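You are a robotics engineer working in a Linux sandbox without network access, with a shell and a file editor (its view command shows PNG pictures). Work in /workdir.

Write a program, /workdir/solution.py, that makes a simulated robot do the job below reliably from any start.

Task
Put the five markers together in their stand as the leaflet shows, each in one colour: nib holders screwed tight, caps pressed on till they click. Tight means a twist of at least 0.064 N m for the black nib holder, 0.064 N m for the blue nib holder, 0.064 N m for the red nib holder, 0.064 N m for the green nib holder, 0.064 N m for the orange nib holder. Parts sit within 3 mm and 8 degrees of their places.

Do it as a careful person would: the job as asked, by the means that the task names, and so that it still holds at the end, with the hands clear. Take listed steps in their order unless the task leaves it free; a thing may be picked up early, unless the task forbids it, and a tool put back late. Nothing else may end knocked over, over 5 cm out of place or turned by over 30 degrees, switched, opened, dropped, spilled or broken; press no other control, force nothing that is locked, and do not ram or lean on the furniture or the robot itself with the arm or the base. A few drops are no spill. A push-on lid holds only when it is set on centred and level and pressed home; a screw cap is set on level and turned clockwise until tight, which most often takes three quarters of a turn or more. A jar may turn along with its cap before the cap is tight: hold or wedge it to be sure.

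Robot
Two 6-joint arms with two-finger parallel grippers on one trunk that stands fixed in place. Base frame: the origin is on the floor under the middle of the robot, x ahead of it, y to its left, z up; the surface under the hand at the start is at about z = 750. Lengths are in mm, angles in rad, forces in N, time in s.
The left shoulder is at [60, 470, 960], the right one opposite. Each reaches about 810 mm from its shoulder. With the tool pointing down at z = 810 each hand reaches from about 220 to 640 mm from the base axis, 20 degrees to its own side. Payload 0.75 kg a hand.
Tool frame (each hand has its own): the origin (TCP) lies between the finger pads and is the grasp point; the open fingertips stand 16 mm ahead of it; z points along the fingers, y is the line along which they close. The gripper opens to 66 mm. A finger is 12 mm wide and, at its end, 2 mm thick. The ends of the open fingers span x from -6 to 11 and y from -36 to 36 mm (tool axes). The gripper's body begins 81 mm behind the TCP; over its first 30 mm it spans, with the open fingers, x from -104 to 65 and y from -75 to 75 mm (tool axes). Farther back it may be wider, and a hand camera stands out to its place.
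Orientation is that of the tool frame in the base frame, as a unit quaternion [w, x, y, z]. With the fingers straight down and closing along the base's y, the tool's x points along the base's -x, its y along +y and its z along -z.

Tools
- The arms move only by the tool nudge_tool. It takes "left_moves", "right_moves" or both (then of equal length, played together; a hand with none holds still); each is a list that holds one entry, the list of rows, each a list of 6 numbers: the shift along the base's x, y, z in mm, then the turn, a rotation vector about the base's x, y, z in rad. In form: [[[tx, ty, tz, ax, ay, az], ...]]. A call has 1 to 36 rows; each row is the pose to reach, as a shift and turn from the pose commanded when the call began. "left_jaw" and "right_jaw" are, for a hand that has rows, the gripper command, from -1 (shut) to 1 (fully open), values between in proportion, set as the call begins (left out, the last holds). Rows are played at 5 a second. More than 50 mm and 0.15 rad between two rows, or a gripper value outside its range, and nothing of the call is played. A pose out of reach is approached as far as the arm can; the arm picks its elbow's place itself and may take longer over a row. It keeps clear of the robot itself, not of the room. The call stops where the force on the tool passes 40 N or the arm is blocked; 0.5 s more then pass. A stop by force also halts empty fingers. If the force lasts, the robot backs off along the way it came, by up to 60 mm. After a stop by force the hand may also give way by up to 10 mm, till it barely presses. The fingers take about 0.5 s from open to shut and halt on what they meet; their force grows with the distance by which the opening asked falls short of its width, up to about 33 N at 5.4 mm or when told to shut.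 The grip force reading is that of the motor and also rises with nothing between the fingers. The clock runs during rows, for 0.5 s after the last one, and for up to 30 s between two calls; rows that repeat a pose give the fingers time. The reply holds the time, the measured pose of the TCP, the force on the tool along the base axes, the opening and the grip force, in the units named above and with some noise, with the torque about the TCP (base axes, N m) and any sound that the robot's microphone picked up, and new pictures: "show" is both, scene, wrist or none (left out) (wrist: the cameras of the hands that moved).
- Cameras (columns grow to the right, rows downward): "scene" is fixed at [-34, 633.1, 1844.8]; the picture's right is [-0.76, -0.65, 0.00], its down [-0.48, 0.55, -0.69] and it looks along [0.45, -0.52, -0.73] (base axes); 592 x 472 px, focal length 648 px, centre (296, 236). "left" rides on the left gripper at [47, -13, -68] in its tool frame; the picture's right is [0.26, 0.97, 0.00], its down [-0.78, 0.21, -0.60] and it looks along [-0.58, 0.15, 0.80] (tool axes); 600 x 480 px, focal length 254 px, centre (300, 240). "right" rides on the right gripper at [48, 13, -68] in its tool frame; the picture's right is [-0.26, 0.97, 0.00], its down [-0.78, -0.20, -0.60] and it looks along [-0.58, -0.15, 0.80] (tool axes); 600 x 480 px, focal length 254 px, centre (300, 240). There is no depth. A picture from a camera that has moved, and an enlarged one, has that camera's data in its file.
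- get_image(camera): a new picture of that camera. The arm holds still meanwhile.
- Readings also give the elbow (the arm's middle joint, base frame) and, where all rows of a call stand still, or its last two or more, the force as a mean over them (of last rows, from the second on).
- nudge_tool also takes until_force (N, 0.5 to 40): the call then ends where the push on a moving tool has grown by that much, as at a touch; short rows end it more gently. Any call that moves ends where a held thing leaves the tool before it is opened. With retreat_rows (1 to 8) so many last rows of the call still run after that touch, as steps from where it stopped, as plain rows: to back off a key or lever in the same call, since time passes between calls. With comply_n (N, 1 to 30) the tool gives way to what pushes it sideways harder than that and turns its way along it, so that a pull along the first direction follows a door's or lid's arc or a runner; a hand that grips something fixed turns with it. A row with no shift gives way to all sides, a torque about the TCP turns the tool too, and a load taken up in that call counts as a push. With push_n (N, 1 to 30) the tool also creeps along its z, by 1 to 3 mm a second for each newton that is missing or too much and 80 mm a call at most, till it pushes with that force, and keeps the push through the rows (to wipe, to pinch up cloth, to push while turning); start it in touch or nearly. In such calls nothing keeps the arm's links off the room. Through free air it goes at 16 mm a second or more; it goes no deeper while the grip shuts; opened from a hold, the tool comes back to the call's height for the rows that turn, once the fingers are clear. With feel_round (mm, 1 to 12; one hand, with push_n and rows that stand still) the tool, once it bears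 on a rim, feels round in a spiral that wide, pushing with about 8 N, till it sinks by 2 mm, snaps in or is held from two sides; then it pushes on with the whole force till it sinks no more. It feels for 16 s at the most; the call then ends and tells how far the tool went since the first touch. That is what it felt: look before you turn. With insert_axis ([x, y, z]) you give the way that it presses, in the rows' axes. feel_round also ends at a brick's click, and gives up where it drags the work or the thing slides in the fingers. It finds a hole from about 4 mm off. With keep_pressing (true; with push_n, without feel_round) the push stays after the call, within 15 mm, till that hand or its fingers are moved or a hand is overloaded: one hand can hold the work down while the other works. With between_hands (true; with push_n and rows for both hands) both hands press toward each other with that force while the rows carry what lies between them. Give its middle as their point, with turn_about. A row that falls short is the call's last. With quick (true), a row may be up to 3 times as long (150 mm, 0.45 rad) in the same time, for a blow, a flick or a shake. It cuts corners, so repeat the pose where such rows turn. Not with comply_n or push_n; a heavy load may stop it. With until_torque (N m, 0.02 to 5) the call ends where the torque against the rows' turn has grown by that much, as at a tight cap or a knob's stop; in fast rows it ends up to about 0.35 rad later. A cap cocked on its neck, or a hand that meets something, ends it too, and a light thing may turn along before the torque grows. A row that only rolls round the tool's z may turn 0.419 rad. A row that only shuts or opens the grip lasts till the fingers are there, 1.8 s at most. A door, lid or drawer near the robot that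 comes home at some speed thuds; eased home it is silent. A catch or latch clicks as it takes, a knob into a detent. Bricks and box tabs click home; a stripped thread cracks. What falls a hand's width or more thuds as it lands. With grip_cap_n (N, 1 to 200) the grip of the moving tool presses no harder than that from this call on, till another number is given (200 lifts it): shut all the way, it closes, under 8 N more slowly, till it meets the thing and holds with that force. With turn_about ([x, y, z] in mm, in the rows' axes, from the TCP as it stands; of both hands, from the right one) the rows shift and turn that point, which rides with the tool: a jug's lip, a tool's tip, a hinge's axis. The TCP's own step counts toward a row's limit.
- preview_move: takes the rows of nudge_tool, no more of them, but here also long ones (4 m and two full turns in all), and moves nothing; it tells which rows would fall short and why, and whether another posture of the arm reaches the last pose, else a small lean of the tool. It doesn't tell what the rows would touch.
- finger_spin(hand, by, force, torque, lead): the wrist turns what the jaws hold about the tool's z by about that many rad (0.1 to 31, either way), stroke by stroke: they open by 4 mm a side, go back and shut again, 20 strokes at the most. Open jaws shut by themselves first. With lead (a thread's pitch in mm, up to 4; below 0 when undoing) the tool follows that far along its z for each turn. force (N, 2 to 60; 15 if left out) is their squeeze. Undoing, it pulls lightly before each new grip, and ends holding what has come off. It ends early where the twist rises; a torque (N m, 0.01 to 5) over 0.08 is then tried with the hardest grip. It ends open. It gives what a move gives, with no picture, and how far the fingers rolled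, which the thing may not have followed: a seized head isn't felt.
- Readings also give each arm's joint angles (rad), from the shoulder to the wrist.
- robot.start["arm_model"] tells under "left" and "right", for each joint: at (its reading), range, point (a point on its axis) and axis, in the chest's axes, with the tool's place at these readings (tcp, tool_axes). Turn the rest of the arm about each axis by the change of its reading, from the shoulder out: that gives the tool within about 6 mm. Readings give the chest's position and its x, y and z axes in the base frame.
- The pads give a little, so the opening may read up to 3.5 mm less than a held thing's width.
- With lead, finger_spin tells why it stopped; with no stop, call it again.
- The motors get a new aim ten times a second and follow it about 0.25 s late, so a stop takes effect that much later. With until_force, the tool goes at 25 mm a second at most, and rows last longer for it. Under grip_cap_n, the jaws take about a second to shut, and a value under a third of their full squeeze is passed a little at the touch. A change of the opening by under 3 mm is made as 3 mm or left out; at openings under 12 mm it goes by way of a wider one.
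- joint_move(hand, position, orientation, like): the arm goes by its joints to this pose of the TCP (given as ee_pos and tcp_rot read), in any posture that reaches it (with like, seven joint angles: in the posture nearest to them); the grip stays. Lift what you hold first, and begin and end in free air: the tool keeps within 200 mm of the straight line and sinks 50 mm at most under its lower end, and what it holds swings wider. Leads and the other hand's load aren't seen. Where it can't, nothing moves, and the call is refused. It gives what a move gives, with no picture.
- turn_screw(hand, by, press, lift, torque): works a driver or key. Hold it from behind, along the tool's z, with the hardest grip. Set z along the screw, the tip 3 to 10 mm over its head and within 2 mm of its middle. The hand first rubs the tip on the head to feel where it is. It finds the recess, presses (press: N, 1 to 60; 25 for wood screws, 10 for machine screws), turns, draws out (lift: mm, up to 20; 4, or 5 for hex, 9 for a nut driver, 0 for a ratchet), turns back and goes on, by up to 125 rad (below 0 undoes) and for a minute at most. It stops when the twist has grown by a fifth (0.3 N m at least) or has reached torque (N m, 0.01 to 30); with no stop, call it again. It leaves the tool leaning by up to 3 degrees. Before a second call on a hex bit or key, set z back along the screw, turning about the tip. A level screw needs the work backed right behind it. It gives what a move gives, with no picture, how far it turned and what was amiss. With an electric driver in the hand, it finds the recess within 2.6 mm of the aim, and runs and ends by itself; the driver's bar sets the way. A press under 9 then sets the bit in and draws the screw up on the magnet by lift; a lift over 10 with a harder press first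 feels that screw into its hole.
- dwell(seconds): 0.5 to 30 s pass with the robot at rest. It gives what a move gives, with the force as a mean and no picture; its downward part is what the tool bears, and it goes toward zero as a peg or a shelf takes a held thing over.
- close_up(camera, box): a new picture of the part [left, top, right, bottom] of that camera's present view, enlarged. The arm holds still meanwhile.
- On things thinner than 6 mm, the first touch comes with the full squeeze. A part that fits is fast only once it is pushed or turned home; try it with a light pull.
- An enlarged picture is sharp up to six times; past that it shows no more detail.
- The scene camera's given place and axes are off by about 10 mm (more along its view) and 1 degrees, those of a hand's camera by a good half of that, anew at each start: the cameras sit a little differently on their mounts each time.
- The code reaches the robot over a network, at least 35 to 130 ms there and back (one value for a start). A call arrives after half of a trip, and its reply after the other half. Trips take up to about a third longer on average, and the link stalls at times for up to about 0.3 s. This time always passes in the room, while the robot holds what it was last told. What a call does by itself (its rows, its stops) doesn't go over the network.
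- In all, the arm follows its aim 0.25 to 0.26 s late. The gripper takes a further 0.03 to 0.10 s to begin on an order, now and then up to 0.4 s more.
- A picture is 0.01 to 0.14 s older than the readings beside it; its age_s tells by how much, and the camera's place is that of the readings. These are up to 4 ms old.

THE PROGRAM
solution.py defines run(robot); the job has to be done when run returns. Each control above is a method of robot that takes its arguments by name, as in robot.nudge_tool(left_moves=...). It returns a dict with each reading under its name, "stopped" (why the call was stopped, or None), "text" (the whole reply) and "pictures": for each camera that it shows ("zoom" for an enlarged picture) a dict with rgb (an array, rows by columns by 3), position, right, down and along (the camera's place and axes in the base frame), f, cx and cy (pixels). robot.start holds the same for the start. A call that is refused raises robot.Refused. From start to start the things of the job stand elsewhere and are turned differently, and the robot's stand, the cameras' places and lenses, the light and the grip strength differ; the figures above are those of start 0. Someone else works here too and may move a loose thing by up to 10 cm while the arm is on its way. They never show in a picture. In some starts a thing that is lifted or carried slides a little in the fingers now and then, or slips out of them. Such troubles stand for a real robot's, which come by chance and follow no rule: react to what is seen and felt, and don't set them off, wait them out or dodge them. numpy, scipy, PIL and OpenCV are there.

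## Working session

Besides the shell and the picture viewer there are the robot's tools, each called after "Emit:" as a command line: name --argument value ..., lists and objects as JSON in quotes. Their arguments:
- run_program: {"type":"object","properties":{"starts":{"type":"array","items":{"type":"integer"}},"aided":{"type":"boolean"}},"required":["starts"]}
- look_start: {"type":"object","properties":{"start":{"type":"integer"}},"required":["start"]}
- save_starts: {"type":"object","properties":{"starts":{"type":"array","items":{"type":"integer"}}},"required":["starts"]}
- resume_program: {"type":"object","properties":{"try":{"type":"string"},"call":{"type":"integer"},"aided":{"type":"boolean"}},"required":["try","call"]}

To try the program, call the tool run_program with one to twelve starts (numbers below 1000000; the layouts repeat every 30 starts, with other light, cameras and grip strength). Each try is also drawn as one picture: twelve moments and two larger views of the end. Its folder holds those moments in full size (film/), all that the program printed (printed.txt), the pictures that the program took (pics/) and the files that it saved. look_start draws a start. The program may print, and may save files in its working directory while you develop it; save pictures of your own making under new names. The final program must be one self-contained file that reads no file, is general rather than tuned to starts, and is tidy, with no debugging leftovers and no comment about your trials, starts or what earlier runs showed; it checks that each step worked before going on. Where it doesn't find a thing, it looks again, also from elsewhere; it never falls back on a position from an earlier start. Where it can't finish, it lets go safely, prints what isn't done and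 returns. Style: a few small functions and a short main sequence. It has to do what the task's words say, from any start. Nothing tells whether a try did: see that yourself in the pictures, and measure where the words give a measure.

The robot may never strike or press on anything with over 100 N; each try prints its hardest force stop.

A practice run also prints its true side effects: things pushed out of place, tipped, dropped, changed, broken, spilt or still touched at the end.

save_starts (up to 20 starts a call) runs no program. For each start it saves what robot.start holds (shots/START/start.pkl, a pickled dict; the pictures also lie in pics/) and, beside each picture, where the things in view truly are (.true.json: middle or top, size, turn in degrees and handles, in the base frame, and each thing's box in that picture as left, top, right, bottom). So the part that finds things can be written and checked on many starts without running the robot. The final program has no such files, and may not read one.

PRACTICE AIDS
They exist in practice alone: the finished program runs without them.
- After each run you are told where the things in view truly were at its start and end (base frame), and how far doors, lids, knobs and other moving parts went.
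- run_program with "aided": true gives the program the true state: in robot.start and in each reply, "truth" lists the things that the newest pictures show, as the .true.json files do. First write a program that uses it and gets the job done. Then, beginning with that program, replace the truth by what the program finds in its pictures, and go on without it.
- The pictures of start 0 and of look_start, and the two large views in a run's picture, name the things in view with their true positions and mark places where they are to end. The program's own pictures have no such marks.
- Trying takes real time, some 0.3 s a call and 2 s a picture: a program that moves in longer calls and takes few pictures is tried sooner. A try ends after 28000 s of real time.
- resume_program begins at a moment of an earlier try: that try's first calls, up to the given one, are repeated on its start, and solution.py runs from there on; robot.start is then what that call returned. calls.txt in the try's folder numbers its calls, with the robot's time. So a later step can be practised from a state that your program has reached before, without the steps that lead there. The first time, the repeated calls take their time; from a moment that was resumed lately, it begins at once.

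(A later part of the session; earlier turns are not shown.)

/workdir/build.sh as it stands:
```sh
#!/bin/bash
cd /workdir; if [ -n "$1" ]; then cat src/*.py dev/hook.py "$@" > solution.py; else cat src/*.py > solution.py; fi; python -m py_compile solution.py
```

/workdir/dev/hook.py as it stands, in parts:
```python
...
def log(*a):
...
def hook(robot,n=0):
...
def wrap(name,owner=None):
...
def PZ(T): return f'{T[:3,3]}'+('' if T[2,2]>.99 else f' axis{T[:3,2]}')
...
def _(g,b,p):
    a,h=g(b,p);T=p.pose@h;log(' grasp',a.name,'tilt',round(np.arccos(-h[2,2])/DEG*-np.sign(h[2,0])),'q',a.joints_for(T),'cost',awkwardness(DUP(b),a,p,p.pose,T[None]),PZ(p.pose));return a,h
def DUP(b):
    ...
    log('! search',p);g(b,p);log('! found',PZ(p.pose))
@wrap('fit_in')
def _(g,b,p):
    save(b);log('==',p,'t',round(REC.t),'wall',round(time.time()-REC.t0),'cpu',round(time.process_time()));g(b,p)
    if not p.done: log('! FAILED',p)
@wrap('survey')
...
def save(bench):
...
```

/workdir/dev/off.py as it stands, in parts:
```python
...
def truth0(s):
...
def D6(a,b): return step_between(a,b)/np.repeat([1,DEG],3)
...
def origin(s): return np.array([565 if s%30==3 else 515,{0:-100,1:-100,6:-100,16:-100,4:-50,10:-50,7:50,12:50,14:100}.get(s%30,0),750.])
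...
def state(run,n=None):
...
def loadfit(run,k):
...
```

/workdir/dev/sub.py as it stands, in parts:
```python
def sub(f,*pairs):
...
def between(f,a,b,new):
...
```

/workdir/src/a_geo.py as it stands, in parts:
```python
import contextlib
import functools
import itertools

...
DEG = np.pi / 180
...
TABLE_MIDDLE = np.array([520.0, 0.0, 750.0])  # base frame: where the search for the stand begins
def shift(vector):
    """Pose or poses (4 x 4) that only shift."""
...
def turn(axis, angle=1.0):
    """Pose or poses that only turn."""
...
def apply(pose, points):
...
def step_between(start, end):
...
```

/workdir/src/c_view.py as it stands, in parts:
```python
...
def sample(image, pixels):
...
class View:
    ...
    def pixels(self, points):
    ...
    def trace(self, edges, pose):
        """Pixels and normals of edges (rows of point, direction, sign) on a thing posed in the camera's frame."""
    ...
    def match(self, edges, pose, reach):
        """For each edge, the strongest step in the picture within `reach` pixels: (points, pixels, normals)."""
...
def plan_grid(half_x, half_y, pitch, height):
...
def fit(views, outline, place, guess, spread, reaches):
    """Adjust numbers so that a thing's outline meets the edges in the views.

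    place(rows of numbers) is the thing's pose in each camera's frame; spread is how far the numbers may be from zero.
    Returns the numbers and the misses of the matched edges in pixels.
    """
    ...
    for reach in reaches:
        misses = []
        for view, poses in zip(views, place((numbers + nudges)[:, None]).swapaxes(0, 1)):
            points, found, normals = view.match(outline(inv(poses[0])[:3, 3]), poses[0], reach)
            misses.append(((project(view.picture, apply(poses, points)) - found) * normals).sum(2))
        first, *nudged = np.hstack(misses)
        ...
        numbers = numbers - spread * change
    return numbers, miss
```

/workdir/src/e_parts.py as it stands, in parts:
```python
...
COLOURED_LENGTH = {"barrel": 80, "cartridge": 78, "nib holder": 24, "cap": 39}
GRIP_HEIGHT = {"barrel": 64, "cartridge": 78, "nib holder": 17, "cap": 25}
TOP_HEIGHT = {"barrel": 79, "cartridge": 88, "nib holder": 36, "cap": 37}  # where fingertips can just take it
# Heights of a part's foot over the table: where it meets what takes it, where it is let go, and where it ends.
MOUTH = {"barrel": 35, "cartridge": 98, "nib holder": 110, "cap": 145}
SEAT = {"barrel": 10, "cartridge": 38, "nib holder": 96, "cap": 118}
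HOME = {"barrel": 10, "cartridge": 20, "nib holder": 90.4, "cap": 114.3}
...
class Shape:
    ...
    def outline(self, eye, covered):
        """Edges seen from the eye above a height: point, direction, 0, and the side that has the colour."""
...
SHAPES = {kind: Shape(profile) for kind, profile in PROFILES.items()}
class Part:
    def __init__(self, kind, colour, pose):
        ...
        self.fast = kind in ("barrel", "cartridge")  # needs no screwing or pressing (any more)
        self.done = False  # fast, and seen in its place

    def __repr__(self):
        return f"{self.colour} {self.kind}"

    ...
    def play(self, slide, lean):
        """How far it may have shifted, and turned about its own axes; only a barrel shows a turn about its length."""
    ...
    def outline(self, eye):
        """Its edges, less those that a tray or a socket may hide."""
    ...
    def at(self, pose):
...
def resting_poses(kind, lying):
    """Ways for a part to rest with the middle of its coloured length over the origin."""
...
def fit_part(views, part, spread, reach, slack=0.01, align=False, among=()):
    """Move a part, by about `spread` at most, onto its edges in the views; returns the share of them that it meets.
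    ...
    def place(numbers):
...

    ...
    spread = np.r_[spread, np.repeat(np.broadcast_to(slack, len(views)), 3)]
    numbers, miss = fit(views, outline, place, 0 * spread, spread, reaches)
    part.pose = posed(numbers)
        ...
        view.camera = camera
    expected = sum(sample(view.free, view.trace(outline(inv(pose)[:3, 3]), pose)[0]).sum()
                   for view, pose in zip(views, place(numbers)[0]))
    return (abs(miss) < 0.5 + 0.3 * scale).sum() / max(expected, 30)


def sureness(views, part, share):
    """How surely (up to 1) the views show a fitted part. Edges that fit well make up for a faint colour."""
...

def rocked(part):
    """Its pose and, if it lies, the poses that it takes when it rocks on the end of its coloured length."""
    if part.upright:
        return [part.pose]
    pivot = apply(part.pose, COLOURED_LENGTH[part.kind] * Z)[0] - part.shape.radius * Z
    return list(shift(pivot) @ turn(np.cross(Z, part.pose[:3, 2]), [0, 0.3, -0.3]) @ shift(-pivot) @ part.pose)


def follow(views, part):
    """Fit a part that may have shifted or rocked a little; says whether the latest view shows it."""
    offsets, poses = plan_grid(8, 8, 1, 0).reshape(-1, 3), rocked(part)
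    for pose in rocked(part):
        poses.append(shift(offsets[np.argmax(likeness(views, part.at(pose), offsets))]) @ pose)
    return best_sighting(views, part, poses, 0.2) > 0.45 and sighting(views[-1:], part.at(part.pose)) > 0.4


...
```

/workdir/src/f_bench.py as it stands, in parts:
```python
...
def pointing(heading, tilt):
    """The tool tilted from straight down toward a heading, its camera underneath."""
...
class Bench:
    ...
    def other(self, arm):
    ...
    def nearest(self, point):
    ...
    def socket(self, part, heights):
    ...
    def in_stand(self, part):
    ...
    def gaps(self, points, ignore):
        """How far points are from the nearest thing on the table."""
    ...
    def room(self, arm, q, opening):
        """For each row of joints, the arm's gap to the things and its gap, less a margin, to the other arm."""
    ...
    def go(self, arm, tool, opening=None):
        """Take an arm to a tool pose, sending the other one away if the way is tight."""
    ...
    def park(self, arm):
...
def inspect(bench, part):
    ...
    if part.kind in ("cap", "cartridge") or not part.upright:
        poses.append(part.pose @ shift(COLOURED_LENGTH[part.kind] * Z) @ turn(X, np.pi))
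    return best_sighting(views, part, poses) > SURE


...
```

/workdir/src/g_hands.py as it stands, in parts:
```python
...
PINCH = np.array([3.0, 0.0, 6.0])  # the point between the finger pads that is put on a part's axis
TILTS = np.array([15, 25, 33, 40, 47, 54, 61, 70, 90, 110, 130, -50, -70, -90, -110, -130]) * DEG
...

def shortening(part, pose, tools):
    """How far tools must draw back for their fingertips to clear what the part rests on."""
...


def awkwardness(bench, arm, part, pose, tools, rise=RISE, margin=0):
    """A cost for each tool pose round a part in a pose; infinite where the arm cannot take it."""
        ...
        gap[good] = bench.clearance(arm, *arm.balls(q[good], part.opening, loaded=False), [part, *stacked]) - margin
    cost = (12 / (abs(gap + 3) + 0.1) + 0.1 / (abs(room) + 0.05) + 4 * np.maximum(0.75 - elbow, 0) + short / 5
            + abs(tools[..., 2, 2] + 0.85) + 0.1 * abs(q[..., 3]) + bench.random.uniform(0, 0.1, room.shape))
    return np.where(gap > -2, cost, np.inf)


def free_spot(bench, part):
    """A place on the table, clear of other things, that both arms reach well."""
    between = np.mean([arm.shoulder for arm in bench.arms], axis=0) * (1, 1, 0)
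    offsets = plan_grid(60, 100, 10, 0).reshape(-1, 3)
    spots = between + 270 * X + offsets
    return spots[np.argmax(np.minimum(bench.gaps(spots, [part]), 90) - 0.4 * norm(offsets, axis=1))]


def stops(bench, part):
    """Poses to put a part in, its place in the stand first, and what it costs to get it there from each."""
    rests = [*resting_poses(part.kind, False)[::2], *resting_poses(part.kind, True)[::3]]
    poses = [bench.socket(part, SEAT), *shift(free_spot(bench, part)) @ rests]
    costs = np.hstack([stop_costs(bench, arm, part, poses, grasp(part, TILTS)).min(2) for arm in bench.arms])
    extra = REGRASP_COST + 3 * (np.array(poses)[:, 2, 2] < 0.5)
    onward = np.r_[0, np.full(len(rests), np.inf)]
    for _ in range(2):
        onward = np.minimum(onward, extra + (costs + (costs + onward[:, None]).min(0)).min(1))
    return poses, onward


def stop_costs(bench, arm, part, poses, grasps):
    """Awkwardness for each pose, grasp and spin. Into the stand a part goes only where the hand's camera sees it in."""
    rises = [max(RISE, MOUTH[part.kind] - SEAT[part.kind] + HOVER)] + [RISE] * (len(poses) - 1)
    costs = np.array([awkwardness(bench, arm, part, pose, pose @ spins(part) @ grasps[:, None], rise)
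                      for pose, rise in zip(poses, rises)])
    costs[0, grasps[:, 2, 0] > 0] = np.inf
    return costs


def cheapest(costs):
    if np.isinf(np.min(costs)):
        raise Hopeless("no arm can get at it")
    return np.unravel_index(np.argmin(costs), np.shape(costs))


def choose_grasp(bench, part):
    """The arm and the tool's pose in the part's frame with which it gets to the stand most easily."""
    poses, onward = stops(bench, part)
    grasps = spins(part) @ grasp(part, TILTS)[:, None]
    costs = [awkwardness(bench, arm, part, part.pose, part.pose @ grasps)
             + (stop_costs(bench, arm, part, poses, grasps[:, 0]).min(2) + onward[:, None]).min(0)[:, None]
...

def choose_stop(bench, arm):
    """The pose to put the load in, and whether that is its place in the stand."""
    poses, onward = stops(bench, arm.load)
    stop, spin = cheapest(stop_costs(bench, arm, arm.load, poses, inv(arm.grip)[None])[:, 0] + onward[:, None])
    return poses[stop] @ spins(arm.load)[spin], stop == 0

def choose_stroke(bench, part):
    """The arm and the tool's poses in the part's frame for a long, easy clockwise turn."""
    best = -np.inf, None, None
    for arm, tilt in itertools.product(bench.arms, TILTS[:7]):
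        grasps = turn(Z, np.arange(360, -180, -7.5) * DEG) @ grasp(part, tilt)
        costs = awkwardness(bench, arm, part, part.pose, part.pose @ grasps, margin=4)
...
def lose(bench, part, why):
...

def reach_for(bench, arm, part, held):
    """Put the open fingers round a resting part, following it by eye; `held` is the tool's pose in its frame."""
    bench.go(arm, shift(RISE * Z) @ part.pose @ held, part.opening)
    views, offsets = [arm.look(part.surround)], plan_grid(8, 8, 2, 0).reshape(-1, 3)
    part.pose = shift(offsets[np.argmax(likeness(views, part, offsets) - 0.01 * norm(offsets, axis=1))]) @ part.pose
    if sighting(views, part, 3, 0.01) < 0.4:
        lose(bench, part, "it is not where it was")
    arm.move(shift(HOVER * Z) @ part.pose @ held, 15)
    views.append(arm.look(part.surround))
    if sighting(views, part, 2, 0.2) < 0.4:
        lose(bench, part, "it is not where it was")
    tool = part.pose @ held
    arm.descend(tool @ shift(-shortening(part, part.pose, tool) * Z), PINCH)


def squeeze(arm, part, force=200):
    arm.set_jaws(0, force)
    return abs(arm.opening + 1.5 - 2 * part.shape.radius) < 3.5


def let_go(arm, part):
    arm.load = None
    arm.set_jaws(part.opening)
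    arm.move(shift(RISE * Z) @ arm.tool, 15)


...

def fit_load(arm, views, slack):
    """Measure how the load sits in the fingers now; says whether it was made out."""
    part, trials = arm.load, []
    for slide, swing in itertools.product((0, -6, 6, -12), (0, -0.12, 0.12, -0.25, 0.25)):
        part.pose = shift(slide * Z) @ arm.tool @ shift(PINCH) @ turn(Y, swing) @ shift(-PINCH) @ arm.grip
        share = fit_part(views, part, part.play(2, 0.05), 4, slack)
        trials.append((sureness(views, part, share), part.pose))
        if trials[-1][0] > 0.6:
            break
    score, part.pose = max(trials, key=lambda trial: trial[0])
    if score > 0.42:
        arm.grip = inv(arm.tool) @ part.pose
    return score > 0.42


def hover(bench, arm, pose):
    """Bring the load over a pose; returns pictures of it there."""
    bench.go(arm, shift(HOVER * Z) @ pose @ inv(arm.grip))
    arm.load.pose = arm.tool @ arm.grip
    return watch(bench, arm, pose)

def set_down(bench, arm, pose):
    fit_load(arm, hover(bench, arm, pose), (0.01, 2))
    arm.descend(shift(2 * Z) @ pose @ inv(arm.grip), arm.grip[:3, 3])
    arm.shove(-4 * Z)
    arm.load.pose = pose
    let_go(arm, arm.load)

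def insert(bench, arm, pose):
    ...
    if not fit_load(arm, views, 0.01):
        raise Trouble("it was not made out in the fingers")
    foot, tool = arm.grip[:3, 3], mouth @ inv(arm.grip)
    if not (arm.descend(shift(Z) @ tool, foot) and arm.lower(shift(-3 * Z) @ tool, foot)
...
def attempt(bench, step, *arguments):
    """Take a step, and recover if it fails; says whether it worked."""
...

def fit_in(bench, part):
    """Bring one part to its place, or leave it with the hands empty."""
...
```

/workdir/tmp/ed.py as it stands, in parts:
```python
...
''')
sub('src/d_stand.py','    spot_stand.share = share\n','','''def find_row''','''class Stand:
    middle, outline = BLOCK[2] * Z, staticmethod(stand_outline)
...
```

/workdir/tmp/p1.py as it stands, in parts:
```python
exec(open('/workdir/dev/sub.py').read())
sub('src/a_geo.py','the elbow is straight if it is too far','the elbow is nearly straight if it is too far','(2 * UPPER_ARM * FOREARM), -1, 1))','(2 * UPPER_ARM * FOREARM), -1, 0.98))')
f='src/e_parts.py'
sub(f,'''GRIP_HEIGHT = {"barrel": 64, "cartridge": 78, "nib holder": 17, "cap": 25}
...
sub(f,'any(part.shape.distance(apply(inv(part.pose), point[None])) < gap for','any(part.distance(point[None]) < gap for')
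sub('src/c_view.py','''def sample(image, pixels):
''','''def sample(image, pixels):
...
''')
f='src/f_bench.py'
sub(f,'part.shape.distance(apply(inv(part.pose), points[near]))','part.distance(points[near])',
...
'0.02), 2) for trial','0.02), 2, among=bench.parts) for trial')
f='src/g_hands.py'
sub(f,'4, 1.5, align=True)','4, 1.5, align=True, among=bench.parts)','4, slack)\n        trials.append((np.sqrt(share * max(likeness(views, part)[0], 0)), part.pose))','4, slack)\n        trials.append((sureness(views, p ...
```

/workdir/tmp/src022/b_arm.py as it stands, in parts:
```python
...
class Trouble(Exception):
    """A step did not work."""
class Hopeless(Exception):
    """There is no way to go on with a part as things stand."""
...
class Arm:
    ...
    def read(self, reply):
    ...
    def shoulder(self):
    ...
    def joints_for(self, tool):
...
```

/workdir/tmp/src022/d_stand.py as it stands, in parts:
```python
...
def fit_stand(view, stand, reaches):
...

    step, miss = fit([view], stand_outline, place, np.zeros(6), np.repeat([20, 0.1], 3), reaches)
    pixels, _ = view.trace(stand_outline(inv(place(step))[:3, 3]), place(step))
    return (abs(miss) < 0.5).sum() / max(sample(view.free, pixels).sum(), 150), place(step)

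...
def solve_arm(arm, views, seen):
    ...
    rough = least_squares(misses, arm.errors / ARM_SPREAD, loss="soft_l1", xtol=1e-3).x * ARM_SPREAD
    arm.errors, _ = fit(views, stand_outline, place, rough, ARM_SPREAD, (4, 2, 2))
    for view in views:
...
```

```bash
cd /workdir && cat > tmp/p2.py <<'E'
exec(open('/workdir/dev/sub.py').read())
sub('src/c_view.py','''    Returns the numbers and the misses of the matched edges in pixels.''','''    Returns the numbers, the misses of the matched edges in pixels, and how many edges should have been seen.''',
'''        misses = []
''','''        misses, expected = [], 0
''','''            points, found, normals = view.match(outline(inv(poses[0])[:3, 3]), poses[0], reach)
''','''            edges = outline(inv(poses[0])[:3, 3])
            expected += sample(view.free, view.trace(edges, poses[0])[0]).sum()
            points, found, normals = view.match(edges, poses[0], reach)
''','return numbers, miss\n','return numbers, miss, expected\n')
sub('src/d_stand.py','step, miss = fit(','step, miss, expected = fit(','''    pixels, _ = view.trace(stand_outline(inv(place(step))[:3, 3]), place(step))
''','','max(sample(view.free, pixels).sum(), 150)','max(expected, 150)','arm.errors, _ = fit(views, stand_outline, place, rough, ARM_SPREAD, (4, 2, 2))','arm.errors = fit(views, stand_outline, place, rough, ARM_SPREAD, (4, 2, 2))[0]')
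f='src/e_parts.py'
sub(f,'numbers, miss = fit(','numbers, miss, expected = fit(','''    expected = sum(sample(view.free, view.trace(outline(inv(pose)[:3, 3]), pose)[0]).sum()
                   for view, pose in zip(views, place(numbers)[0]))
''','')
between(f,'def rocked(','def follow','''def rocked(part):
    """Its pose and, for a lying nib holder, the other one that it can rock to: level, or with its tip down."""
    if part.upright or part.kind != "nib holder":
        return [part.pose]
    pivot = apply(part.pose, COLOURED_LENGTH[part.kind] * Z)[0] - part.shape.radius * Z
    rock = turn(np.cross(Z, part.pose[:3, 2]), 0.33 if part.pose[2, 2] > -0.16 else -0.33)
    return [part.pose, shift(pivot) @ rock @ shift(-pivot) @ part.pose]


def flipped(part):
    return part.pose @ shift(COLOURED_LENGTH[part.kind] * Z) @ turn(X, np.pi)


''')
sub('src/f_bench.py','poses.append(part.pose @ shift(COLOURED_LENGTH[part.kind] * Z) @ turn(X, np.pi))','poses.append(flipped(part))')
E
python tmp/p2.py; ./lg 022_start2 | grep -E '#(1|2) ';  ./lg 022_start7 | grep -E '#(1|2) '; ./lg 022_start13 | grep -E '#(197|198) '; cat > tmp/u9.py <<'E'
exec(open('/workdir/dev/off.py').read())
R=[]
for d in sorted(glob.glob('runs/022*')):
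    for g in sorted(glob.glob(d+'/fits/*')):
        f=pickle.load(open(g,'rb'))
        if f['kind']=='cap' and f['who']=='fit_load':
            f,V=loadfit(d[5:],g[-8:-4]);p=Part('cap',f['colour'],f['p1']);q=p.at(flipped(p))
            R.append((round(fit_part(V,p,*f['a'])-fit_part(V,q,*f['a']),2),d[14:]+':'+g[-7:-4]))
print(sorted(R)[:12],sorted(R)[20])
E
python tmp/u9.py | sed 's/np.float64//g'; ./sg 022 6 260 15:5 15:6 2:1 2:2 7:1 7:2
```

```text
[141] #1 sighting 0.75 like 0.80 [-0.7 -0.3 0.5 -0.4 0. 0.6]
[141] #2 sighting 0.49 like 0.77 [-0.3 0.4 -0.1 2.8 0.1 0.3]
[136] #1 sighting 0.85 like 0.93 [-0.3 -0. 0.6 -0.1 -0. -0.1]
[136] #2 sighting 0.55 like 0.90 [-0.1 0.5 -0.5 2.7 0.5 0.9]
[1456] #197 sighting 0.97 like 0.94 [-0.2 -0.3 0.4 -0.1 0. -0. ]
[1456] #198 sighting 0.53 like 0.90 [-0.3 -0.3 -0.2 0. 0.3 0. ]
[((0.0), '15:216'), ((0.12), '7:181'), ((0.13), '15:220'), ((0.13), '3:157'), ((0.13), '7:158'), ((0.15), '2:223'), ((0.16), '3:149'), ((0.21), '15:255'), ((0.22), '15:228'), ((0.22), '7:170'), ((0.24), '11:176'), ((0.25), '0:191')] ((0.37), '13:172')
```

View /workdir/tmp/m.png

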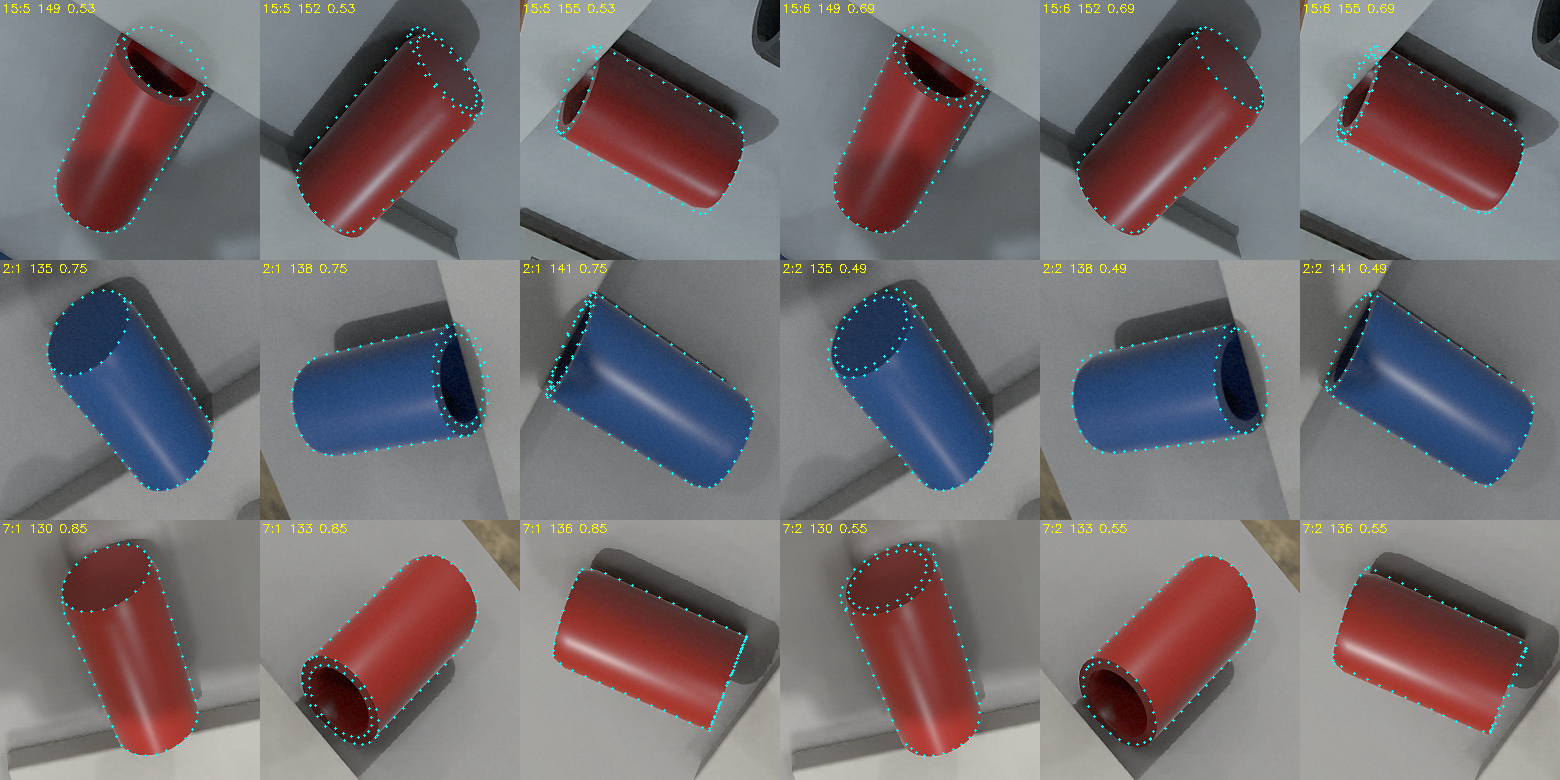

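```bash
cd /workdir && cat > tmp/p3.py <<'E'
exec(open('/workdir/dev/sub.py').read())
sub('src/e_parts.py','''        self.done = False  # fast, and seen in its place
''','''        self.done = False  # fast, and seen in its place
        self.aside = False  # to be set aside until its turn comes
        self.failures = 0
''','"cartridge": 88, "nib','"cartridge": 87, "nib')
f='src/g_hands.py'
between(f,'TILTS =','def shortening','''TILTS = np.r_[15, 25:71:5, 90, 110, 130, -50:-131:-20] * DEG
RISE, HOVER = 60.0, 24.0
REGRASP_COST = {"barrel": 1.0, "cartridge": 1.5, "nib holder": 0.5, "cap": 0.5}


def firm_grasp(part, tilt):
    """Tool pose or poses in a part's frame."""
    return shift(GRIP_HEIGHT[part.kind] * Z) @ pointing(0, tilt) @ shift(-PINCH)


def all_grasps(part):
    """The firm grasps, and some with the fingertips at its top, which reach farther."""
    by_top = shift(TOP_HEIGHT[part.kind] * Z) @ pointing(0, TILTS[3:9]) @ shift(-PINCH - 6 * Z)
    return np.vstack([firm_grasp(part, TILTS), by_top])


def spins(part, step=10):
    """Turns about its length that leave a part looking the same."""
    return turn(Z, np.arange(0, 360, 90 if part.kind == "barrel" else step) * DEG)


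''')
sub(f,'''    cost = (12 / (abs(gap + 3) + 0.1) + 0.1 / (abs(room) + 0.05) + 4 * np.maximum(0.75 - elbow, 0) + short / 5
            + abs(tools[..., 2, 2] + 0.85) + 0.1 * abs(q[..., 3]) + bench.random.uniform(0, 0.1, room.shape))
''','''    whim = bench.random.uniform(0, 0.1 + 0.3 * part.failures, room.shape)  # so as not to repeat what failed
    cost = (12 / (abs(gap + 3) + 0.1) + 0.1 / (abs(room) + 0.05) + np.interp(elbow, (0.33, 0.5, 0.75), (3, 1, 0))
            + short / 5 + abs(tools[..., 2, 2] + 0.85) + 0.1 * abs(q[..., 3]) + whim)
''')
between(f,'def free_spot','def choose_stop','''def free_spot(bench, part):
    """A clear place on the table that both arms reach well or, for a part set aside, one on its own side."""
    middle = np.mean([arm.shoulder for arm in bench.arms], axis=0) * (1, 1, 0) + 270 * X
    if part.aside:
        middle[1] = 240 * bench.nearest(part.middle).side
    offsets = plan_grid(60, 100, 10, 0).reshape(-1, 3)
    return middle + offsets[np.argmax(np.minimum(bench.gaps(middle + offsets, [part]), 90) - 0.4 * norm(offsets, axis=1))]


def stops(bench, part):
    """Poses to put a part in (its place in the stand first), what it costs to get it there from each,
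    and what each pose costs with each arm's grasps."""
    rests = np.vstack([resting_poses(part.kind, False)[::2], resting_poses(part.kind, True)[::3]])
    poses = [bench.socket(part, SEAT), *shift(free_spot(bench, part)) @ rests]
    costs = np.hstack([stop_costs(bench, arm, part, poses, all_grasps(part), 15).min(2) for arm in bench.arms])
    extra = REGRASP_COST[part.kind] + 3 * (rests[:, 2, 2] < 0.5)
    onward = np.r_[0, np.full(len(rests), np.inf)]
    for _ in range(2):
        onward[1:] = extra + (costs[1:] + (costs + onward[:, None]).min(0)).min(1)
    return poses, np.r_[np.inf, extra] if part.aside else onward, costs


def stop_costs(bench, arm, part, poses, grasps, step):
    """Awkwardness for each pose, grasp and spin. Into the stand a part goes only held firmly, in its hand's sight."""
    rises = [max(RISE, MOUTH[part.kind] - SEAT[part.kind] + HOVER)] + [RISE] * (len(poses) - 1)
    costs = np.array([awkwardness(bench, arm, part, pose, pose @ spins(part, step) @ grasps[:, None], rise)
                      for pose, rise in zip(poses, rises)])
    by_top = apply(grasps, PINCH)[:, 0, 2] > GRIP_HEIGHT[part.kind] + 10
    costs[:, by_top] += 2.5
    costs[0, by_top | (grasps[:, 2, 0] > 0)] = np.inf
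    return costs


def pick_costs(bench, part):
    """Awkwardness for each arm, grasp and spin, and those tool poses in the part's frame."""
    grasps = spins(part, 5) @ all_grasps(part)[:, None]
    return np.array([awkwardness(bench, arm, part, part.pose, part.pose @ grasps) for arm in bench.arms]), grasps


def cheapest(costs):
    if np.isinf(np.min(costs)):
        raise Hopeless("no arm can get at it")
    return np.unravel_index(np.argmin(costs), np.shape(costs))


def choose_grasp(bench, part):
    """The arm and the tool's pose in the part's frame with which it gets to the stand most easily."""
    _, onward, put_costs = stops(bench, part)
    costs, grasps = pick_costs(bench, part)
    arm, grasp, spin = cheapest(costs + (put_costs + onward[:, None]).min(0).reshape(len(costs), -1, 1))
    return bench.arms[arm], grasps[grasp, spin]


''')
sub(f,'''    poses, onward = stops(bench, arm.load)
    stop, spin = cheapest(stop_costs(bench, arm, arm.load, poses, inv(arm.grip)[None])[:, 0] + onward[:, None])
    return poses[stop] @ spins(arm.load)[spin], stop == 0''','''    poses, onward, _ = stops(bench, arm.load)
    stop, spin = cheapest(stop_costs(bench, arm, arm.load, poses, inv(arm.grip)[None], 5)[:, 0] + onward[:, None])
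    return poses[stop] @ spins(arm.load, 5)[spin], stop == 0''','TILTS[:7]','TILTS[:9]','DEG) @ grasp(part, tilt)','DEG) @ firm_grasp(part, tilt)',
'apply(grasps, PINCH)[:, 0, 2]','apply(grasps, PINCH[None])[:, 0, 2]')
between(f,'def reach_for','def let_go','''def reach_for(bench, arm, part, held):
    """Put the open fingers round a resting part, following it by eye; `held` is the tool's pose in its frame."""
    bench.park(bench.other(arm))
    steepness, views = -(part.pose @ held)[2, 2], []  # a flat hand sees the part only from lower down
    bench.go(arm, shift((HOVER + (RISE - HOVER) * steepness) * Z) @ part.pose @ held, part.opening)
    for again in (False, True):
        if again:
            arm.move(shift(HOVER * Z) @ part.pose @ held, 15)
        views.append(arm.look(part.surround))
        if not follow(views, part):
            lose(bench, part, "it is not where it was")
    tool = part.pose @ held @ shift(-shortening(part, part.pose, part.pose @ held) * Z)
    if not arm.descend(tool, PINCH):
        arm.rest()
    if norm(arm.miss(tool, PINCH)) > 5:
        lose(bench, part, "the fingers did not get round it")


def squeeze(arm, part, force=200):
    """Shut the fingers; says whether they hold something that can be the part."""
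    arm.set_jaws(0, force)
    return 7 < arm.opening < 2 * part.shape.radius + 2


''')
between(f,'def fit_load','def hover','''def fit_load(arm, views, slack):
    """Measure how the load sits in the fingers now; says whether that is much as it was thought to."""
    part, trials = arm.load, []
    for slide, swing in itertools.product((0, -6, 6, -12), (0, -0.12, 0.12, -0.25, 0.25)):
        trial = part.at(shift(slide * Z) @ arm.tool @ shift(PINCH) @ turn(Y, swing) @ shift(-PINCH) @ arm.grip)
        trials.append((sureness(views, trial, fit_part(views, trial, trial.play(2, 0.05), 4, slack)), trial.pose))
        if trials[-1][0] > 0.6:
            break
    if part.kind == "cap":
        trial = part.at(flipped(trial))
        trials.append((sureness(views, trial, fit_part(views, trial, trial.play(2, 0.05), 4, slack)) - 0.05, trial.pose))
    score, pose = max(trials, key=lambda trial: trial[0])
    if score < 0.45:
        raise Trouble("it was not made out in the fingers")
    slip = step_between(part.pose, pose)
    part.pose, arm.grip = pose, inv(arm.tool) @ pose
    return norm(slip[:3]) < 10 and norm(slip[3:]) < 0.12


''')
sub(f,'''    fit_load(arm, hover(bench, arm, pose), (0.01, 2))
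    arm.descend''','''    if not fit_load(arm, hover(bench, arm, pose), (0.01, 2)):
        return
    arm.descend''','    arm.load.pose = pose\n','    arm.load.pose, arm.load.aside = pose, False\n','''        raise Trouble("it was not made out in the fingers")
    foot,''','''        return
    foot,''')
between(f,'def fit_in','def run','''def work_on(bench, part, aside=False):
    """Bring one part to its place, or set it aside; in any case the hands end empty."""
    part.aside = aside
    with contextlib.suppress(Hopeless):
        for _ in range(24):
            if part.aside == aside and not part.done and not attempt(bench, next_step, part):
                part.failures += 1
    for arm in bench.arms * 3:
        if arm.load:
            attempt(bench, unload, arm)


def gets_walled_in(bench, part, earlier):
    """Whether a part will be much harder to take once the earlier ones are in the stand."""
    later = copy.copy(bench)
    later.parts = [other.at(bench.socket(other, HOME)) if other in earlier else other for other in bench.parts]
    return pick_costs(later, part)[0].min() > pick_costs(bench, part)[0].min() + 2.5


def assemble(bench, parts):
    """The leaflet's steps in order. The middle socket comes first, so that the hands never reach over a taller marker."""
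    parts.sort(key=lambda part: (list(SHAPES).index(part.kind), abs(bench.sockets[part.colour])))
    for part in parts * 2:
        if part in bench.parts and gets_walled_in(bench, part, parts[:parts.index(part)]):
            work_on(bench, part, aside=True)
    for part in parts * 2:
        if not part.done and all(other.done for other in parts[:parts.index(part)] if other.colour == part.colour):
            work_on(bench, part)


''')
sub('src/a_geo.py','import contextlib\n','import contextlib\nimport copy\n')
sub('dev/hook.py',"""@wrap('fit_in')
def _(g,b,p):
    save(b);log('==',p,'t',round(REC.t),'wall',round(time.time()-REC.t0),'cpu',round(time.process_time()));g(b,p)
    if not p.done: log('! FAILED',p)""","""@wrap('work_on')
def _(g,b,p,aside=False):
    save(b);log('==',p,'t',round(REC.t),'wall',round(time.time()-REC.t0),'cpu',round(time.process_time()));g(b,p,aside)
    if aside: log('! aside',p.aside,PZ(p.pose))
    elif not p.done: log('! FAILED',p)
@wrap('fit_load')
def _(g,a,*k):
    p=a.load.pose;r=g(a,*k)
    if not r or norm(D6(p,a.load.pose)[:3])>6: log('! slid',r,D6(p,a.load.pose))
    return r""","'q',a.joints_for(T),'cost',awkwardness(DUP(b),a,p,","'at',apply(h,PINCH)[0,2].round(),'q',a.joints_for(T),'cost',awkwardness(DUP(b),a,p,")
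E
python tmp/p3.py; cat > dev/plan.py <<'E'
exec(open('/workdir/dev/off.py').read())
OUT=[]
def simulate(b,verbose=2.5):
    "the whole job with ideal hands: only the choices"
    OUT.clear()
    def next_step(b,p):
        if not b.in_stand(p):
            a,h=choose_grasp(b,p);c1=awkwardness(b,a,p,p.pose,(p.pose@h)[None])[0];xy=np.int32(p.middle[:2]);L='' if p.upright else 'L'
            h=h@shift(-shortening(p,p.pose,p.pose@h)*Z);a.load,a.grip=p,inv(h)
            try: P,fin=choose_stop(b,a)
            finally: a.load=None
            c2=awkwardness(b,a,p,P,(P@h)[None])[0];top=apply(h,PINCH)[0,2]>GRIP_HEIGHT[p.kind]+10
            if max(c1,c2)>verbose or not fin and verbose<3 or p.aside or top: OUT.append(f"{p.colour[:3]}-{p.kind[:3]}{xy.tolist()}{L} {a.name[0]}{'T' if top else ''} {c1:.1f}>{c2:.1f}{'' if fin else 'ASIDE' if p.aside else 'R' if P[2,2]>.5 else 'RL'}")
            p.pose=b.socket(p,HOME) if fin else P;p.aside=False
        else:
            if p.kind=='nib holder' and verbose<3: choose_stroke(b,p)
            p.done=True
    w=work_on
    def wo(b,p,aside=False):
        w(b,p,aside)
        if p.aside or not aside and not p.done: OUT.append(f"FAIL {p}{np.int32(p.middle[:2]).tolist()}{'' if p.upright else 'L'}")
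    globals().update(next_step=next_step,work_on=wo);assemble(b,b.all);globals().update(work_on=w)
    return all(p.done for p in b.all)
if __name__=='__main__':
    for r in sys.argv[1:]:
        t=time.time();ok=simulate(state(r));print(r,ok,round(time.time()-t),'; '.join(OUT))
E
python dev/plan.py 022_start{3,7,8,0} & python dev/plan.py 022_start{2,11,13,15}; wait
```

```text
022_start2 True 30 gre-bar[-57, 340] l 0.6>0.5R; ora-bar[179, 332] l 0.8>0.5R; ora-car[-57, 260] l 0.5>0.5R; bla-nib[86, -124] r 1.4>1.1R; bla-cap[98, -339] r 0.7>0.8R
022_start11 True 28 gre-bar[-58, 340] l 0.7>0.5R; bla-bar[237, 319] l 3.5>0.8; ora-bar[177, 278] l 3.3>0.6R; red-nib[148, -145]L r 4.1>1.4RL; blu-nib[-27, -181]L r 5.0>1.8; bla-cap[110, -335] r 0.7>0.8R
022_start13 True 25 gre-bar[-58, 341] l 0.7>0.6R; ora-bar[94, 161] l 1.0>0.7R; bla-cap[99, -339] r 0.7>0.8R
022_start15 False 22 gre-bar[-57, 340] l 0.7>0.6R; ora-bar[48, 194] l 1.0>0.5R; ora-car[-57, 260] l 0.5>0.4R; FAIL black nib holder[0, 0]; red-cap[80, -205]L r 2.0>1.3RL; FAIL black nib holder[0, 0]
022_start3 True 27 red-nib[107, -53] rT 12.7>1.1ASIDE; red-bar[-107, 340] l 1.9>4.0; gre-bar[-56, 340] l 0.7>0.6R; ora-bar[-36, 418] l 0.6>0.5R; ora-car[-56, 260] l 0.5>0.5R; blu-nib[-91, -398] r 0.9>1.0R; bla-nib[85, -162]L r 3.3>1.0RL; ora-nib[108, -109] rT 3.4>1.0R; bla-cap[100, -340] r 0.7>0.8R
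022_start7 True 30 ora-bar[193, 256] lT 1.8>0.6R; blu-nib[192, -287] r 2.2>1.1R; blu-cap[96, -113] r 2.8>1.3R; bla-cap[98, -340] r 0.7>0.8R
022_start8 True 27 gre-bar[-58, 340] l 0.7>0.6R; ora-bar[123, 428] l 0.6>0.4R; red-nib[115, -147]L r 3.1>1.1RL; gre-nib[97, -101] r 2.7>0.9; bla-cap[98, -340] r 0.7>0.8R
022_start0 True 22 red-bar[-108, 340] l 0.8>0.6R; gre-bar[-56, 340] l 0.7>0.5R; ora-bar[42, 429] l 0.6>0.5R; gre-car[-4, 260] l 0.8>0.4R; bla-nib[71, -177]L r 4.2>1.6
```

```bash
cd /workdir
cat > dev/rand.py <<'E'
exec(open('/workdir/dev/plan.py').read().split("if __name__")[0])
LB,RP=[],[]
for s in range(20):
    for n,t in truth0(s).items():
        k=n.split(' ',1)[-1];c=np.array(t['centre'])-origin(s)
        if k in SHAPES and (t['tilt']>20 or c[2]-SHAPES[k].length/2<2.5): (LB if k=='barrel' else RP).append((c[0],c[1],t['tilt']>20))
def layout(seed):
    r=np.random.default_rng(seed);b=state('022_start3');x0=r.choice([515,565],p=[.85,.15]);y0=r.choice([-100,-50,0,0,0,50,100])
    for a in b.arms: a.errors=np.zeros(15);a.errors[6:9]=TABLE_MIDDLE-(x0,y0,750)+r.normal(0,5,3)*(1,1,.4)
    used=[]
    for p in b.all:
        if p.pose[2,3]<2.6 and p.kind!='cartridge' or not p.upright:
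            while 1:
                L=LB if p.kind=='barrel' else RP;x,y,ly=L[r.integers(len(L))];xy=np.array([x,y])+r.normal(0,5,2)
                if min(norm(xy-a.shoulder[:2]) for a in b.arms)<742 and all(norm(xy-u)>52 for u in used): break
            used.append(xy)
            p.pose=shift((*xy,0))@turn(Z,r.uniform(-.5,.5))@(shift(p.shape.radius*Z)@turn(X,-np.pi/2)@shift(-p.shape.length/2*Z) if ly else np.eye(4))
    return b,x0,y0
if __name__=='__main__':
  for seed in range(int(sys.argv[1]),int(sys.argv[2])):
    b,x0,y0=layout(seed);ok=simulate(b,5);print(seed,x0,y0,ok,'; '.join(dict.fromkeys(OUT)),flush=True)
E
OMP_NUM_THREADS=1 nohup nice python dev/rand.py 0 80 > tmp/rand.txt 2>&1 &
./build.sh dev/full.py
```

```text
(no output)
```

Emit:
run_program --starts '[1,3,4,6,8,9,10,12,14]'

```text
start 1: the program crashed; ended at 409 s after 192 calls; force stops 0; side effects: mk red is still touched; picture: runs/023_start1/film.png
truly, at the start (base frame, mm): black barrel middle [689.0, 261.0, 794.0], turned 74.0 degrees; black ink cartridge middle [563.0, 169.0, 800.0], turned -88.0 degrees; blue barrel middle [612.0, 251.0, 799.0], turned -88.0 degrees; blue ink cartridge middle [407.0, 163.0, 800.0], turned -88.0 degrees; red barrel middle [404.0, 243.0, 799.0], turned -88.0 degrees; red ink cartridge middle [615.0, 171.0, 800.0], turned -88.0 degrees; green barrel middle [456.0, 245.0, 799.0], turned -88.0 degrees; green ink cartridge middle [511.0, 167.0, 800.0], turned -88.0 degrees; orange barrel middle [394.0, 31.0, 794.0], turned -179.0 degrees; orange ink cartridge middle [459.0, 165.0, 800.0], turned -88.0 degrees; black nib holder middle [613.0, -327.0, 785.0], turned -14.0 degrees; black marker cap middle [614.0, -440.0, 777.0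], turned -90.0 degrees; blue nib holder middle [622.0, -388.0, 785.0], turned 148.0 degrees; blue marker cap middle [397.0, -378.0, 777.0], turned -130.0 degrees; red nib holder middle [692.0, -401.0, 777.0], turned 42.0 degrees; red marker cap middle [680.0, -478.0, 769.0], turned 98.0 degrees
truly, at the end (base frame, mm): black barrel middle [689.0, 261.0, 794.0], turned 74.0 degrees; black ink cartridge middle [563.0, 169.0, 800.0], turned -88.0 degrees; blue barrel middle [612.0, 251.0, 799.0], turned -88.0 degrees; blue ink cartridge middle [407.0, 163.0, 800.0], turned -88.0 degrees; red barrel middle [516.0, -99.0, 854.0], turned 90.0 degrees; red ink cartridge middle [615.0, 171.0, 800.0], turned -88.0 degrees; green ink cartridge middle [511.0, 167.0, 800.0], turned -88.0 degrees; orange barrel middle [394.0, 31.0, 794.0], turned -179.0 degrees; orange ink cartridge middle [459.0, 165.0, 800.0], turned -88.0 degrees; black nib holder middle [613.0, -327.0, 785.0], turned -14.0 degrees; black marker cap middle [614.0, -440.0, 777.0], turned -90.0 degrees; blue nib holder middle [622.0, -388.0, 785.0], turned 148.0 degrees; blue marker cap middle [397.0, -378.0, 777.0], turned -130.0 degrees; red nib holder middle [692.0, -401.0, 777.0], turned 42.0 degrees; red marker cap middle [680.0, -478.0, 769.0], turned 98.0 degrees; green nib holder middle [749.0, -362.0, 777.0], turned 4.0 degrees
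a,**k)
                    ~^^^^^^^^^^
  File "solution.py", line 1624, in _
    with contextlib.suppress(Enough): g(hook(robot))
                                      ~^^^^^^^^^^^^^
  File "solution.py", line 1495, in run
    assemble(bench, parts)
    ~~~~~~~~^^^^^^^^^^^^^^
  File "solution.py", line 1488, in assemble
    work_on(bench, part)
    ~~~~~~~^^^^^^^^^^^^^
  File "solution.py", line 1527, in <lambda>
    h=lambda *a,**k:f(g,*a,**k)
                    ~^^^^^^^^^^
  File "solution.py", line 1595, in _
    save(b);log('==',p,'t',round(REC.t),'wall',round(time.time()-REC.t0),'cpu',round(time.process_time()));g(b,p,aside)
                                                                                                           ~^^^^^^^^^^^
  File "solution.py", line 1466, in work_on
    if part.aside == aside and not part.done and not attempt(bench, next_step, part):
                                                     ~~~~~~~^^^^^^^^^^^^^^^^^^^^^^^^
  File "solution.py", line 1444, in attempt
    step(bench, *arguments)
    ~~~~^^^^^^^^^^^^^^^^^^^
  File "solution.py", line 1430, in next_step
    put(bench, holders[0])
    ~~~^^^^^^^^^^^^^^^^^^^
  File "solution.py", line 1346, in put
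    (insert if final else set_down)(bench, arm, pose)
    ~~~~~~~~~~~~~~~~~~~~~~~~~~~~~~~^^^^^^^^^^^^^^^^^^
  File "solution.py", line 1329, in insert
    mouth = fit_mouth(bench, part, views, shift(depth * Z) @ pose)
  File "solution.py", line 1283, in fit_mouth
    if fit_part(views, under, under.play((0.5, 0.5, 0.1), 0.02), 4, 1.5, align=True, among=bench.parts) < 0.4:
       ~~~~~~~~^^^^^^^^^^^^^^^^^^^^^^^^^^^^^^^^^^^^^^^^^^^^^^^^^^^^^^^^^^^^^^^^^^^^^^^^^^^^^^^^^^^^^^^^
  File "solution.py", line 1527, in <lambda>
    h=lambda *a,**k:f(g,*a,**k)
                    ~^^^^^^^^^^
  File "solution.py", line 1548, in _
    pickle.dump(dict(n=[v.n for v in views],before=C,after=[v.camera for v in views],free=[cv2.imencode('.png',v.free)[1] for v in views],kind=getattr(part,'kind',None),colour=getattr(part,'colour',None),p0=p0,p1=part.pose,a=a,k=k,r=r,who=who),open(f'fits/{NF[0]:04d}.pkl','wb'))
    ~~~~~~~~~~~^^^^^^^^^^^^^^^^^^^^^^^^^^^^^^^^^^^^^^^^^^^^^^^^^^^^^^^^^^^^^^^^^^^^^^^^^^^^^^^^^^^^^^^^^^^^^^^^^^^^^^^^^^^^^^^^^^^^^^^^^^^^^^^^^^^^^^^^^^^^^^^^^^^^^^^^^^^^^^^^^^^^^^^^^^^^^^^^^^^^^^^^^^^^^^^^^^^^^^^^^^^^^^^^^^^^^^^^^^^^^^^^^^^^^^^^^^^^^^^^^^^^^^^^^^^^^^^^^^^^^^^^
_pickle.PicklingError: Can't pickle <class '<run_path>.Part'>: import of module '<run_path>' failed

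start 3: the program crashed; ended at 410 s after 190 calls; force stops 0; side effects: mk red is still touched; picture: runs/023_start3/film.png
truly, at the start (base frame, mm): black barrel middle [434.0, 167.0, 794.0], turned -113.0 degrees; black ink cartridge middle [612.0, 260.0, 800.0], turned -90.0 degrees; blue barrel middle [664.0, 340.0, 799.0], turned -90.0 degrees; blue ink cartridge middle [456.0, 260.0, 800.0], turned -90.0 degrees; red barrel middle [456.0, 340.0, 799.0], turned -90.0 degrees; red ink cartridge middle [664.0, 260.0, 800.0], turned -90.0 degrees; green barrel middle [508.0, 340.0, 799.0], turned -90.0 degrees; green ink cartridge middle [560.0, 260.0, 800.0], turned -90.0 degrees; orange barrel middle [527.0, 417.0, 794.0], turned -19.0 degrees; orange ink cartridge middle [508.0, 260.0, 800.0], turned -90.0 degrees; black nib holder middle [650.0, -163.0, 761.0], turned -2.0 degrees; black marker cap middle [664.0, -340.0, 777.0], turned -90.0 degrees; blue nib holder middle [472.0, -399.0, 777.0], turned -23.0 degrees; blue marker cap middle [454.0, -39.0, 769.0], turned -87.0 degrees; red nib holder middle [672.0, -54.0, 777.0], turned 88.0 degrees; red marker cap middle [547.0, -410.0, 769.0], turned -112.0 degrees
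truly, at the end (base frame, mm): black barrel middle [434.0, 167.0, 794.0], turned -113.0 degrees; black ink cartridge middle [613.0, 260.0, 800.0], turned -90.0 degrees; blue barrel middle [665.0, 340.0, 799.0], turned -90.0 degrees; blue ink cartridge middle [457.0, 260.0, 800.0], turned -90.0 degrees; red barrel middle [567.0, 3.0, 844.0], turned 0.0 degrees; red ink cartridge middle [665.0, 260.0, 800.0], turned -90.0 degrees; green barrel middle [509.0, 340.0, 799.0], turned -90.0 degrees; green ink cartridge middle [561.0, 260.0, 800.0], turned -90.0 degrees; orange barrel middle [527.0, 417.0, 794.0], turned -19.0 degrees; orange ink cartridge middle [509.0, 260.0, 800.0], turned -90.0 degrees; black nib holder middle [650.0, -163.0, 761.0], turned -2.0 degrees; black marker cap middle [664.0, -340.0, 777.0], turned -90.0 degrees; blue nib holder middle [472.0, -399.0, 777.0], turned -23.0 degrees; blue marker cap middle [454.0, -39.0, 769.0], turned -87.0 degrees; red nib holder middle [321.0, -238.0, 777.0], turned 173.0 degrees; red marker cap middle [547.0, -410.0, 769.0], turned -112.0 degrees
a,**k)
                    ~^^^^^^^^^^
  File "solution.py", line 1624, in _
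    with contextlib.suppress(Enough): g(hook(robot))
                                      ~^^^^^^^^^^^^^
  File "solution.py", line 1495, in run
    assemble(bench, parts)
    ~~~~~~~~^^^^^^^^^^^^^^
  File "solution.py", line 1488, in assemble
    work_on(bench, part)
    ~~~~~~~^^^^^^^^^^^^^
  File "solution.py", line 1527, in <lambda>
    h=lambda *a,**k:f(g,*a,**k)
                    ~^^^^^^^^^^
  File "solution.py", line 1595, in _
    save(b);log('==',p,'t',round(REC.t),'wall',round(time.time()-REC.t0),'cpu',round(time.process_time()));g(b,p,aside)
                                                                                                           ~^^^^^^^^^^^
  File "solution.py", line 1466, in work_on
    if part.aside == aside and not part.done and not attempt(bench, next_step, part):
                                                     ~~~~~~~^^^^^^^^^^^^^^^^^^^^^^^^
  File "solution.py", line 1444, in attempt
    step(bench, *arguments)
    ~~~~^^^^^^^^^^^^^^^^^^^
  File "solution.py", line 1430, in next_step
    put(bench, holders[0])
    ~~~^^^^^^^^^^^^^^^^^^^
  File "solution.py", line 1346, in put
    (insert if final else set_down)(bench, arm, pose)
    ~~~~~~~~~~~~~~~~~~~~~~~~~~~~~~~^^^^^^^^^^^^^^^^^^
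  File "solution.py", line 1329, in insert
    mouth = fit_mouth(bench, part, views, shift(depth * Z) @ pose)
  File "solution.py", line 1283, in fit_mouth
    if fit_part(views, under, under.play((0.5, 0.5, 0.1), 0.02), 4, 1.5, align=True, among=bench.parts) < 0.4:
       ~~~~~~~~^^^^^^^^^^^^^^^^^^^^^^^^^^^^^^^^^^^^^^^^^^^^^^^^^^^^^^^^^^^^^^^^^^^^^^^^^^^^^^^^^^^^^^^^
  File "solution.py", line 1527, in <lambda>
    h=lambda *a,**k:f(g,*a,**k)
                    ~^^^^^^^^^^
  File "solution.py", line 1548, in _
    pickle.dump(dict(n=[v.n for v in views],before=C,after=[v.camera for v in views],free=[cv2.imencode('.png',v.free)[1] for v in views],kind=getattr(part,'kind',None),colour=getattr(part,'colour',None),p0=p0,p1=part.pose,a=a,k=k,r=r,who=who),open(f'fits/{NF[0]:04d}.pkl','wb'))
    ~~~~~~~~~~~^^^^^^^^^^^^^^^^^^^^^^^^^^^^^^^^^^^^^^^^^^^^^^^^^^^^^^^^^^^^^^^^^^^^^^^^^^^^^^^^^^^^^^^^^^^^^^^^^^^^^^^^^^^^^^^^^^^^^^^^^^^^^^^^^^^^^^^^^^^^^^^^^^^^^^^^^^^^^^^^^^^^^^^^^^^^^^^^^^^^^^^^^^^^^^^^^^^^^^^^^^^^^^^^^^^^^^^^^^^^^^^^^^^^^^^^^^^^^^^^^^^^^^^^^^^^^^^^^^^^^^^^
_pickle.PicklingError: Can't pickle <class '<run_path>.Part'>: import of module '<run_path>' failed

start 4: the program crashed; ended at 407 s after 189 calls; force stops 0; side effects: mk red is still touched; picture: runs/023_start4/film.png
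truly, at the start (base frame, mm): black barrel middle [411.0, 381.0, 794.0], turned -113.0 degrees; black ink cartridge middle [562.0, 210.0, 800.0], turned -90.0 degrees; blue barrel middle [614.0, 290.0, 799.0], turned -90.0 degrees; blue ink cartridge middle [406.0, 210.0, 800.0], turned -90.0 degrees; red barrel middle [406.0, 290.0, 799.0], turned -90.0 degrees; red ink cartridge middle [614.0, 210.0, 800.0], turned -90.0 degrees; green barrel middle [458.0, 290.0, 799.0], turned -90.0 degrees; green ink cartridge middle [510.0, 210.0, 800.0], turned -90.0 degrees; orange barrel middle [717.0, 213.0, 794.0], turned 106.0 degrees; orange ink cartridge middle [458.0, 210.0, 800.0], turned -90.0 degrees; black nib holder middle [685.0, -323.0, 777.0], turned 53.0 degrees; black marker cap middle [614.0, -390.0, 777.0], turned -90.0 degrees; blue nib holder middle [402.0, -20.0, 777.0], turned 118.0 degrees; blue marker cap middle [443.0, -453.0, 769.0], turned -143.0 degrees; red nib holder middle [512.0, -244.0, 777.0], turned -2.0 degrees; red marker cap middle [632.0, -163.0, 769.0], turned 1.0 degrees
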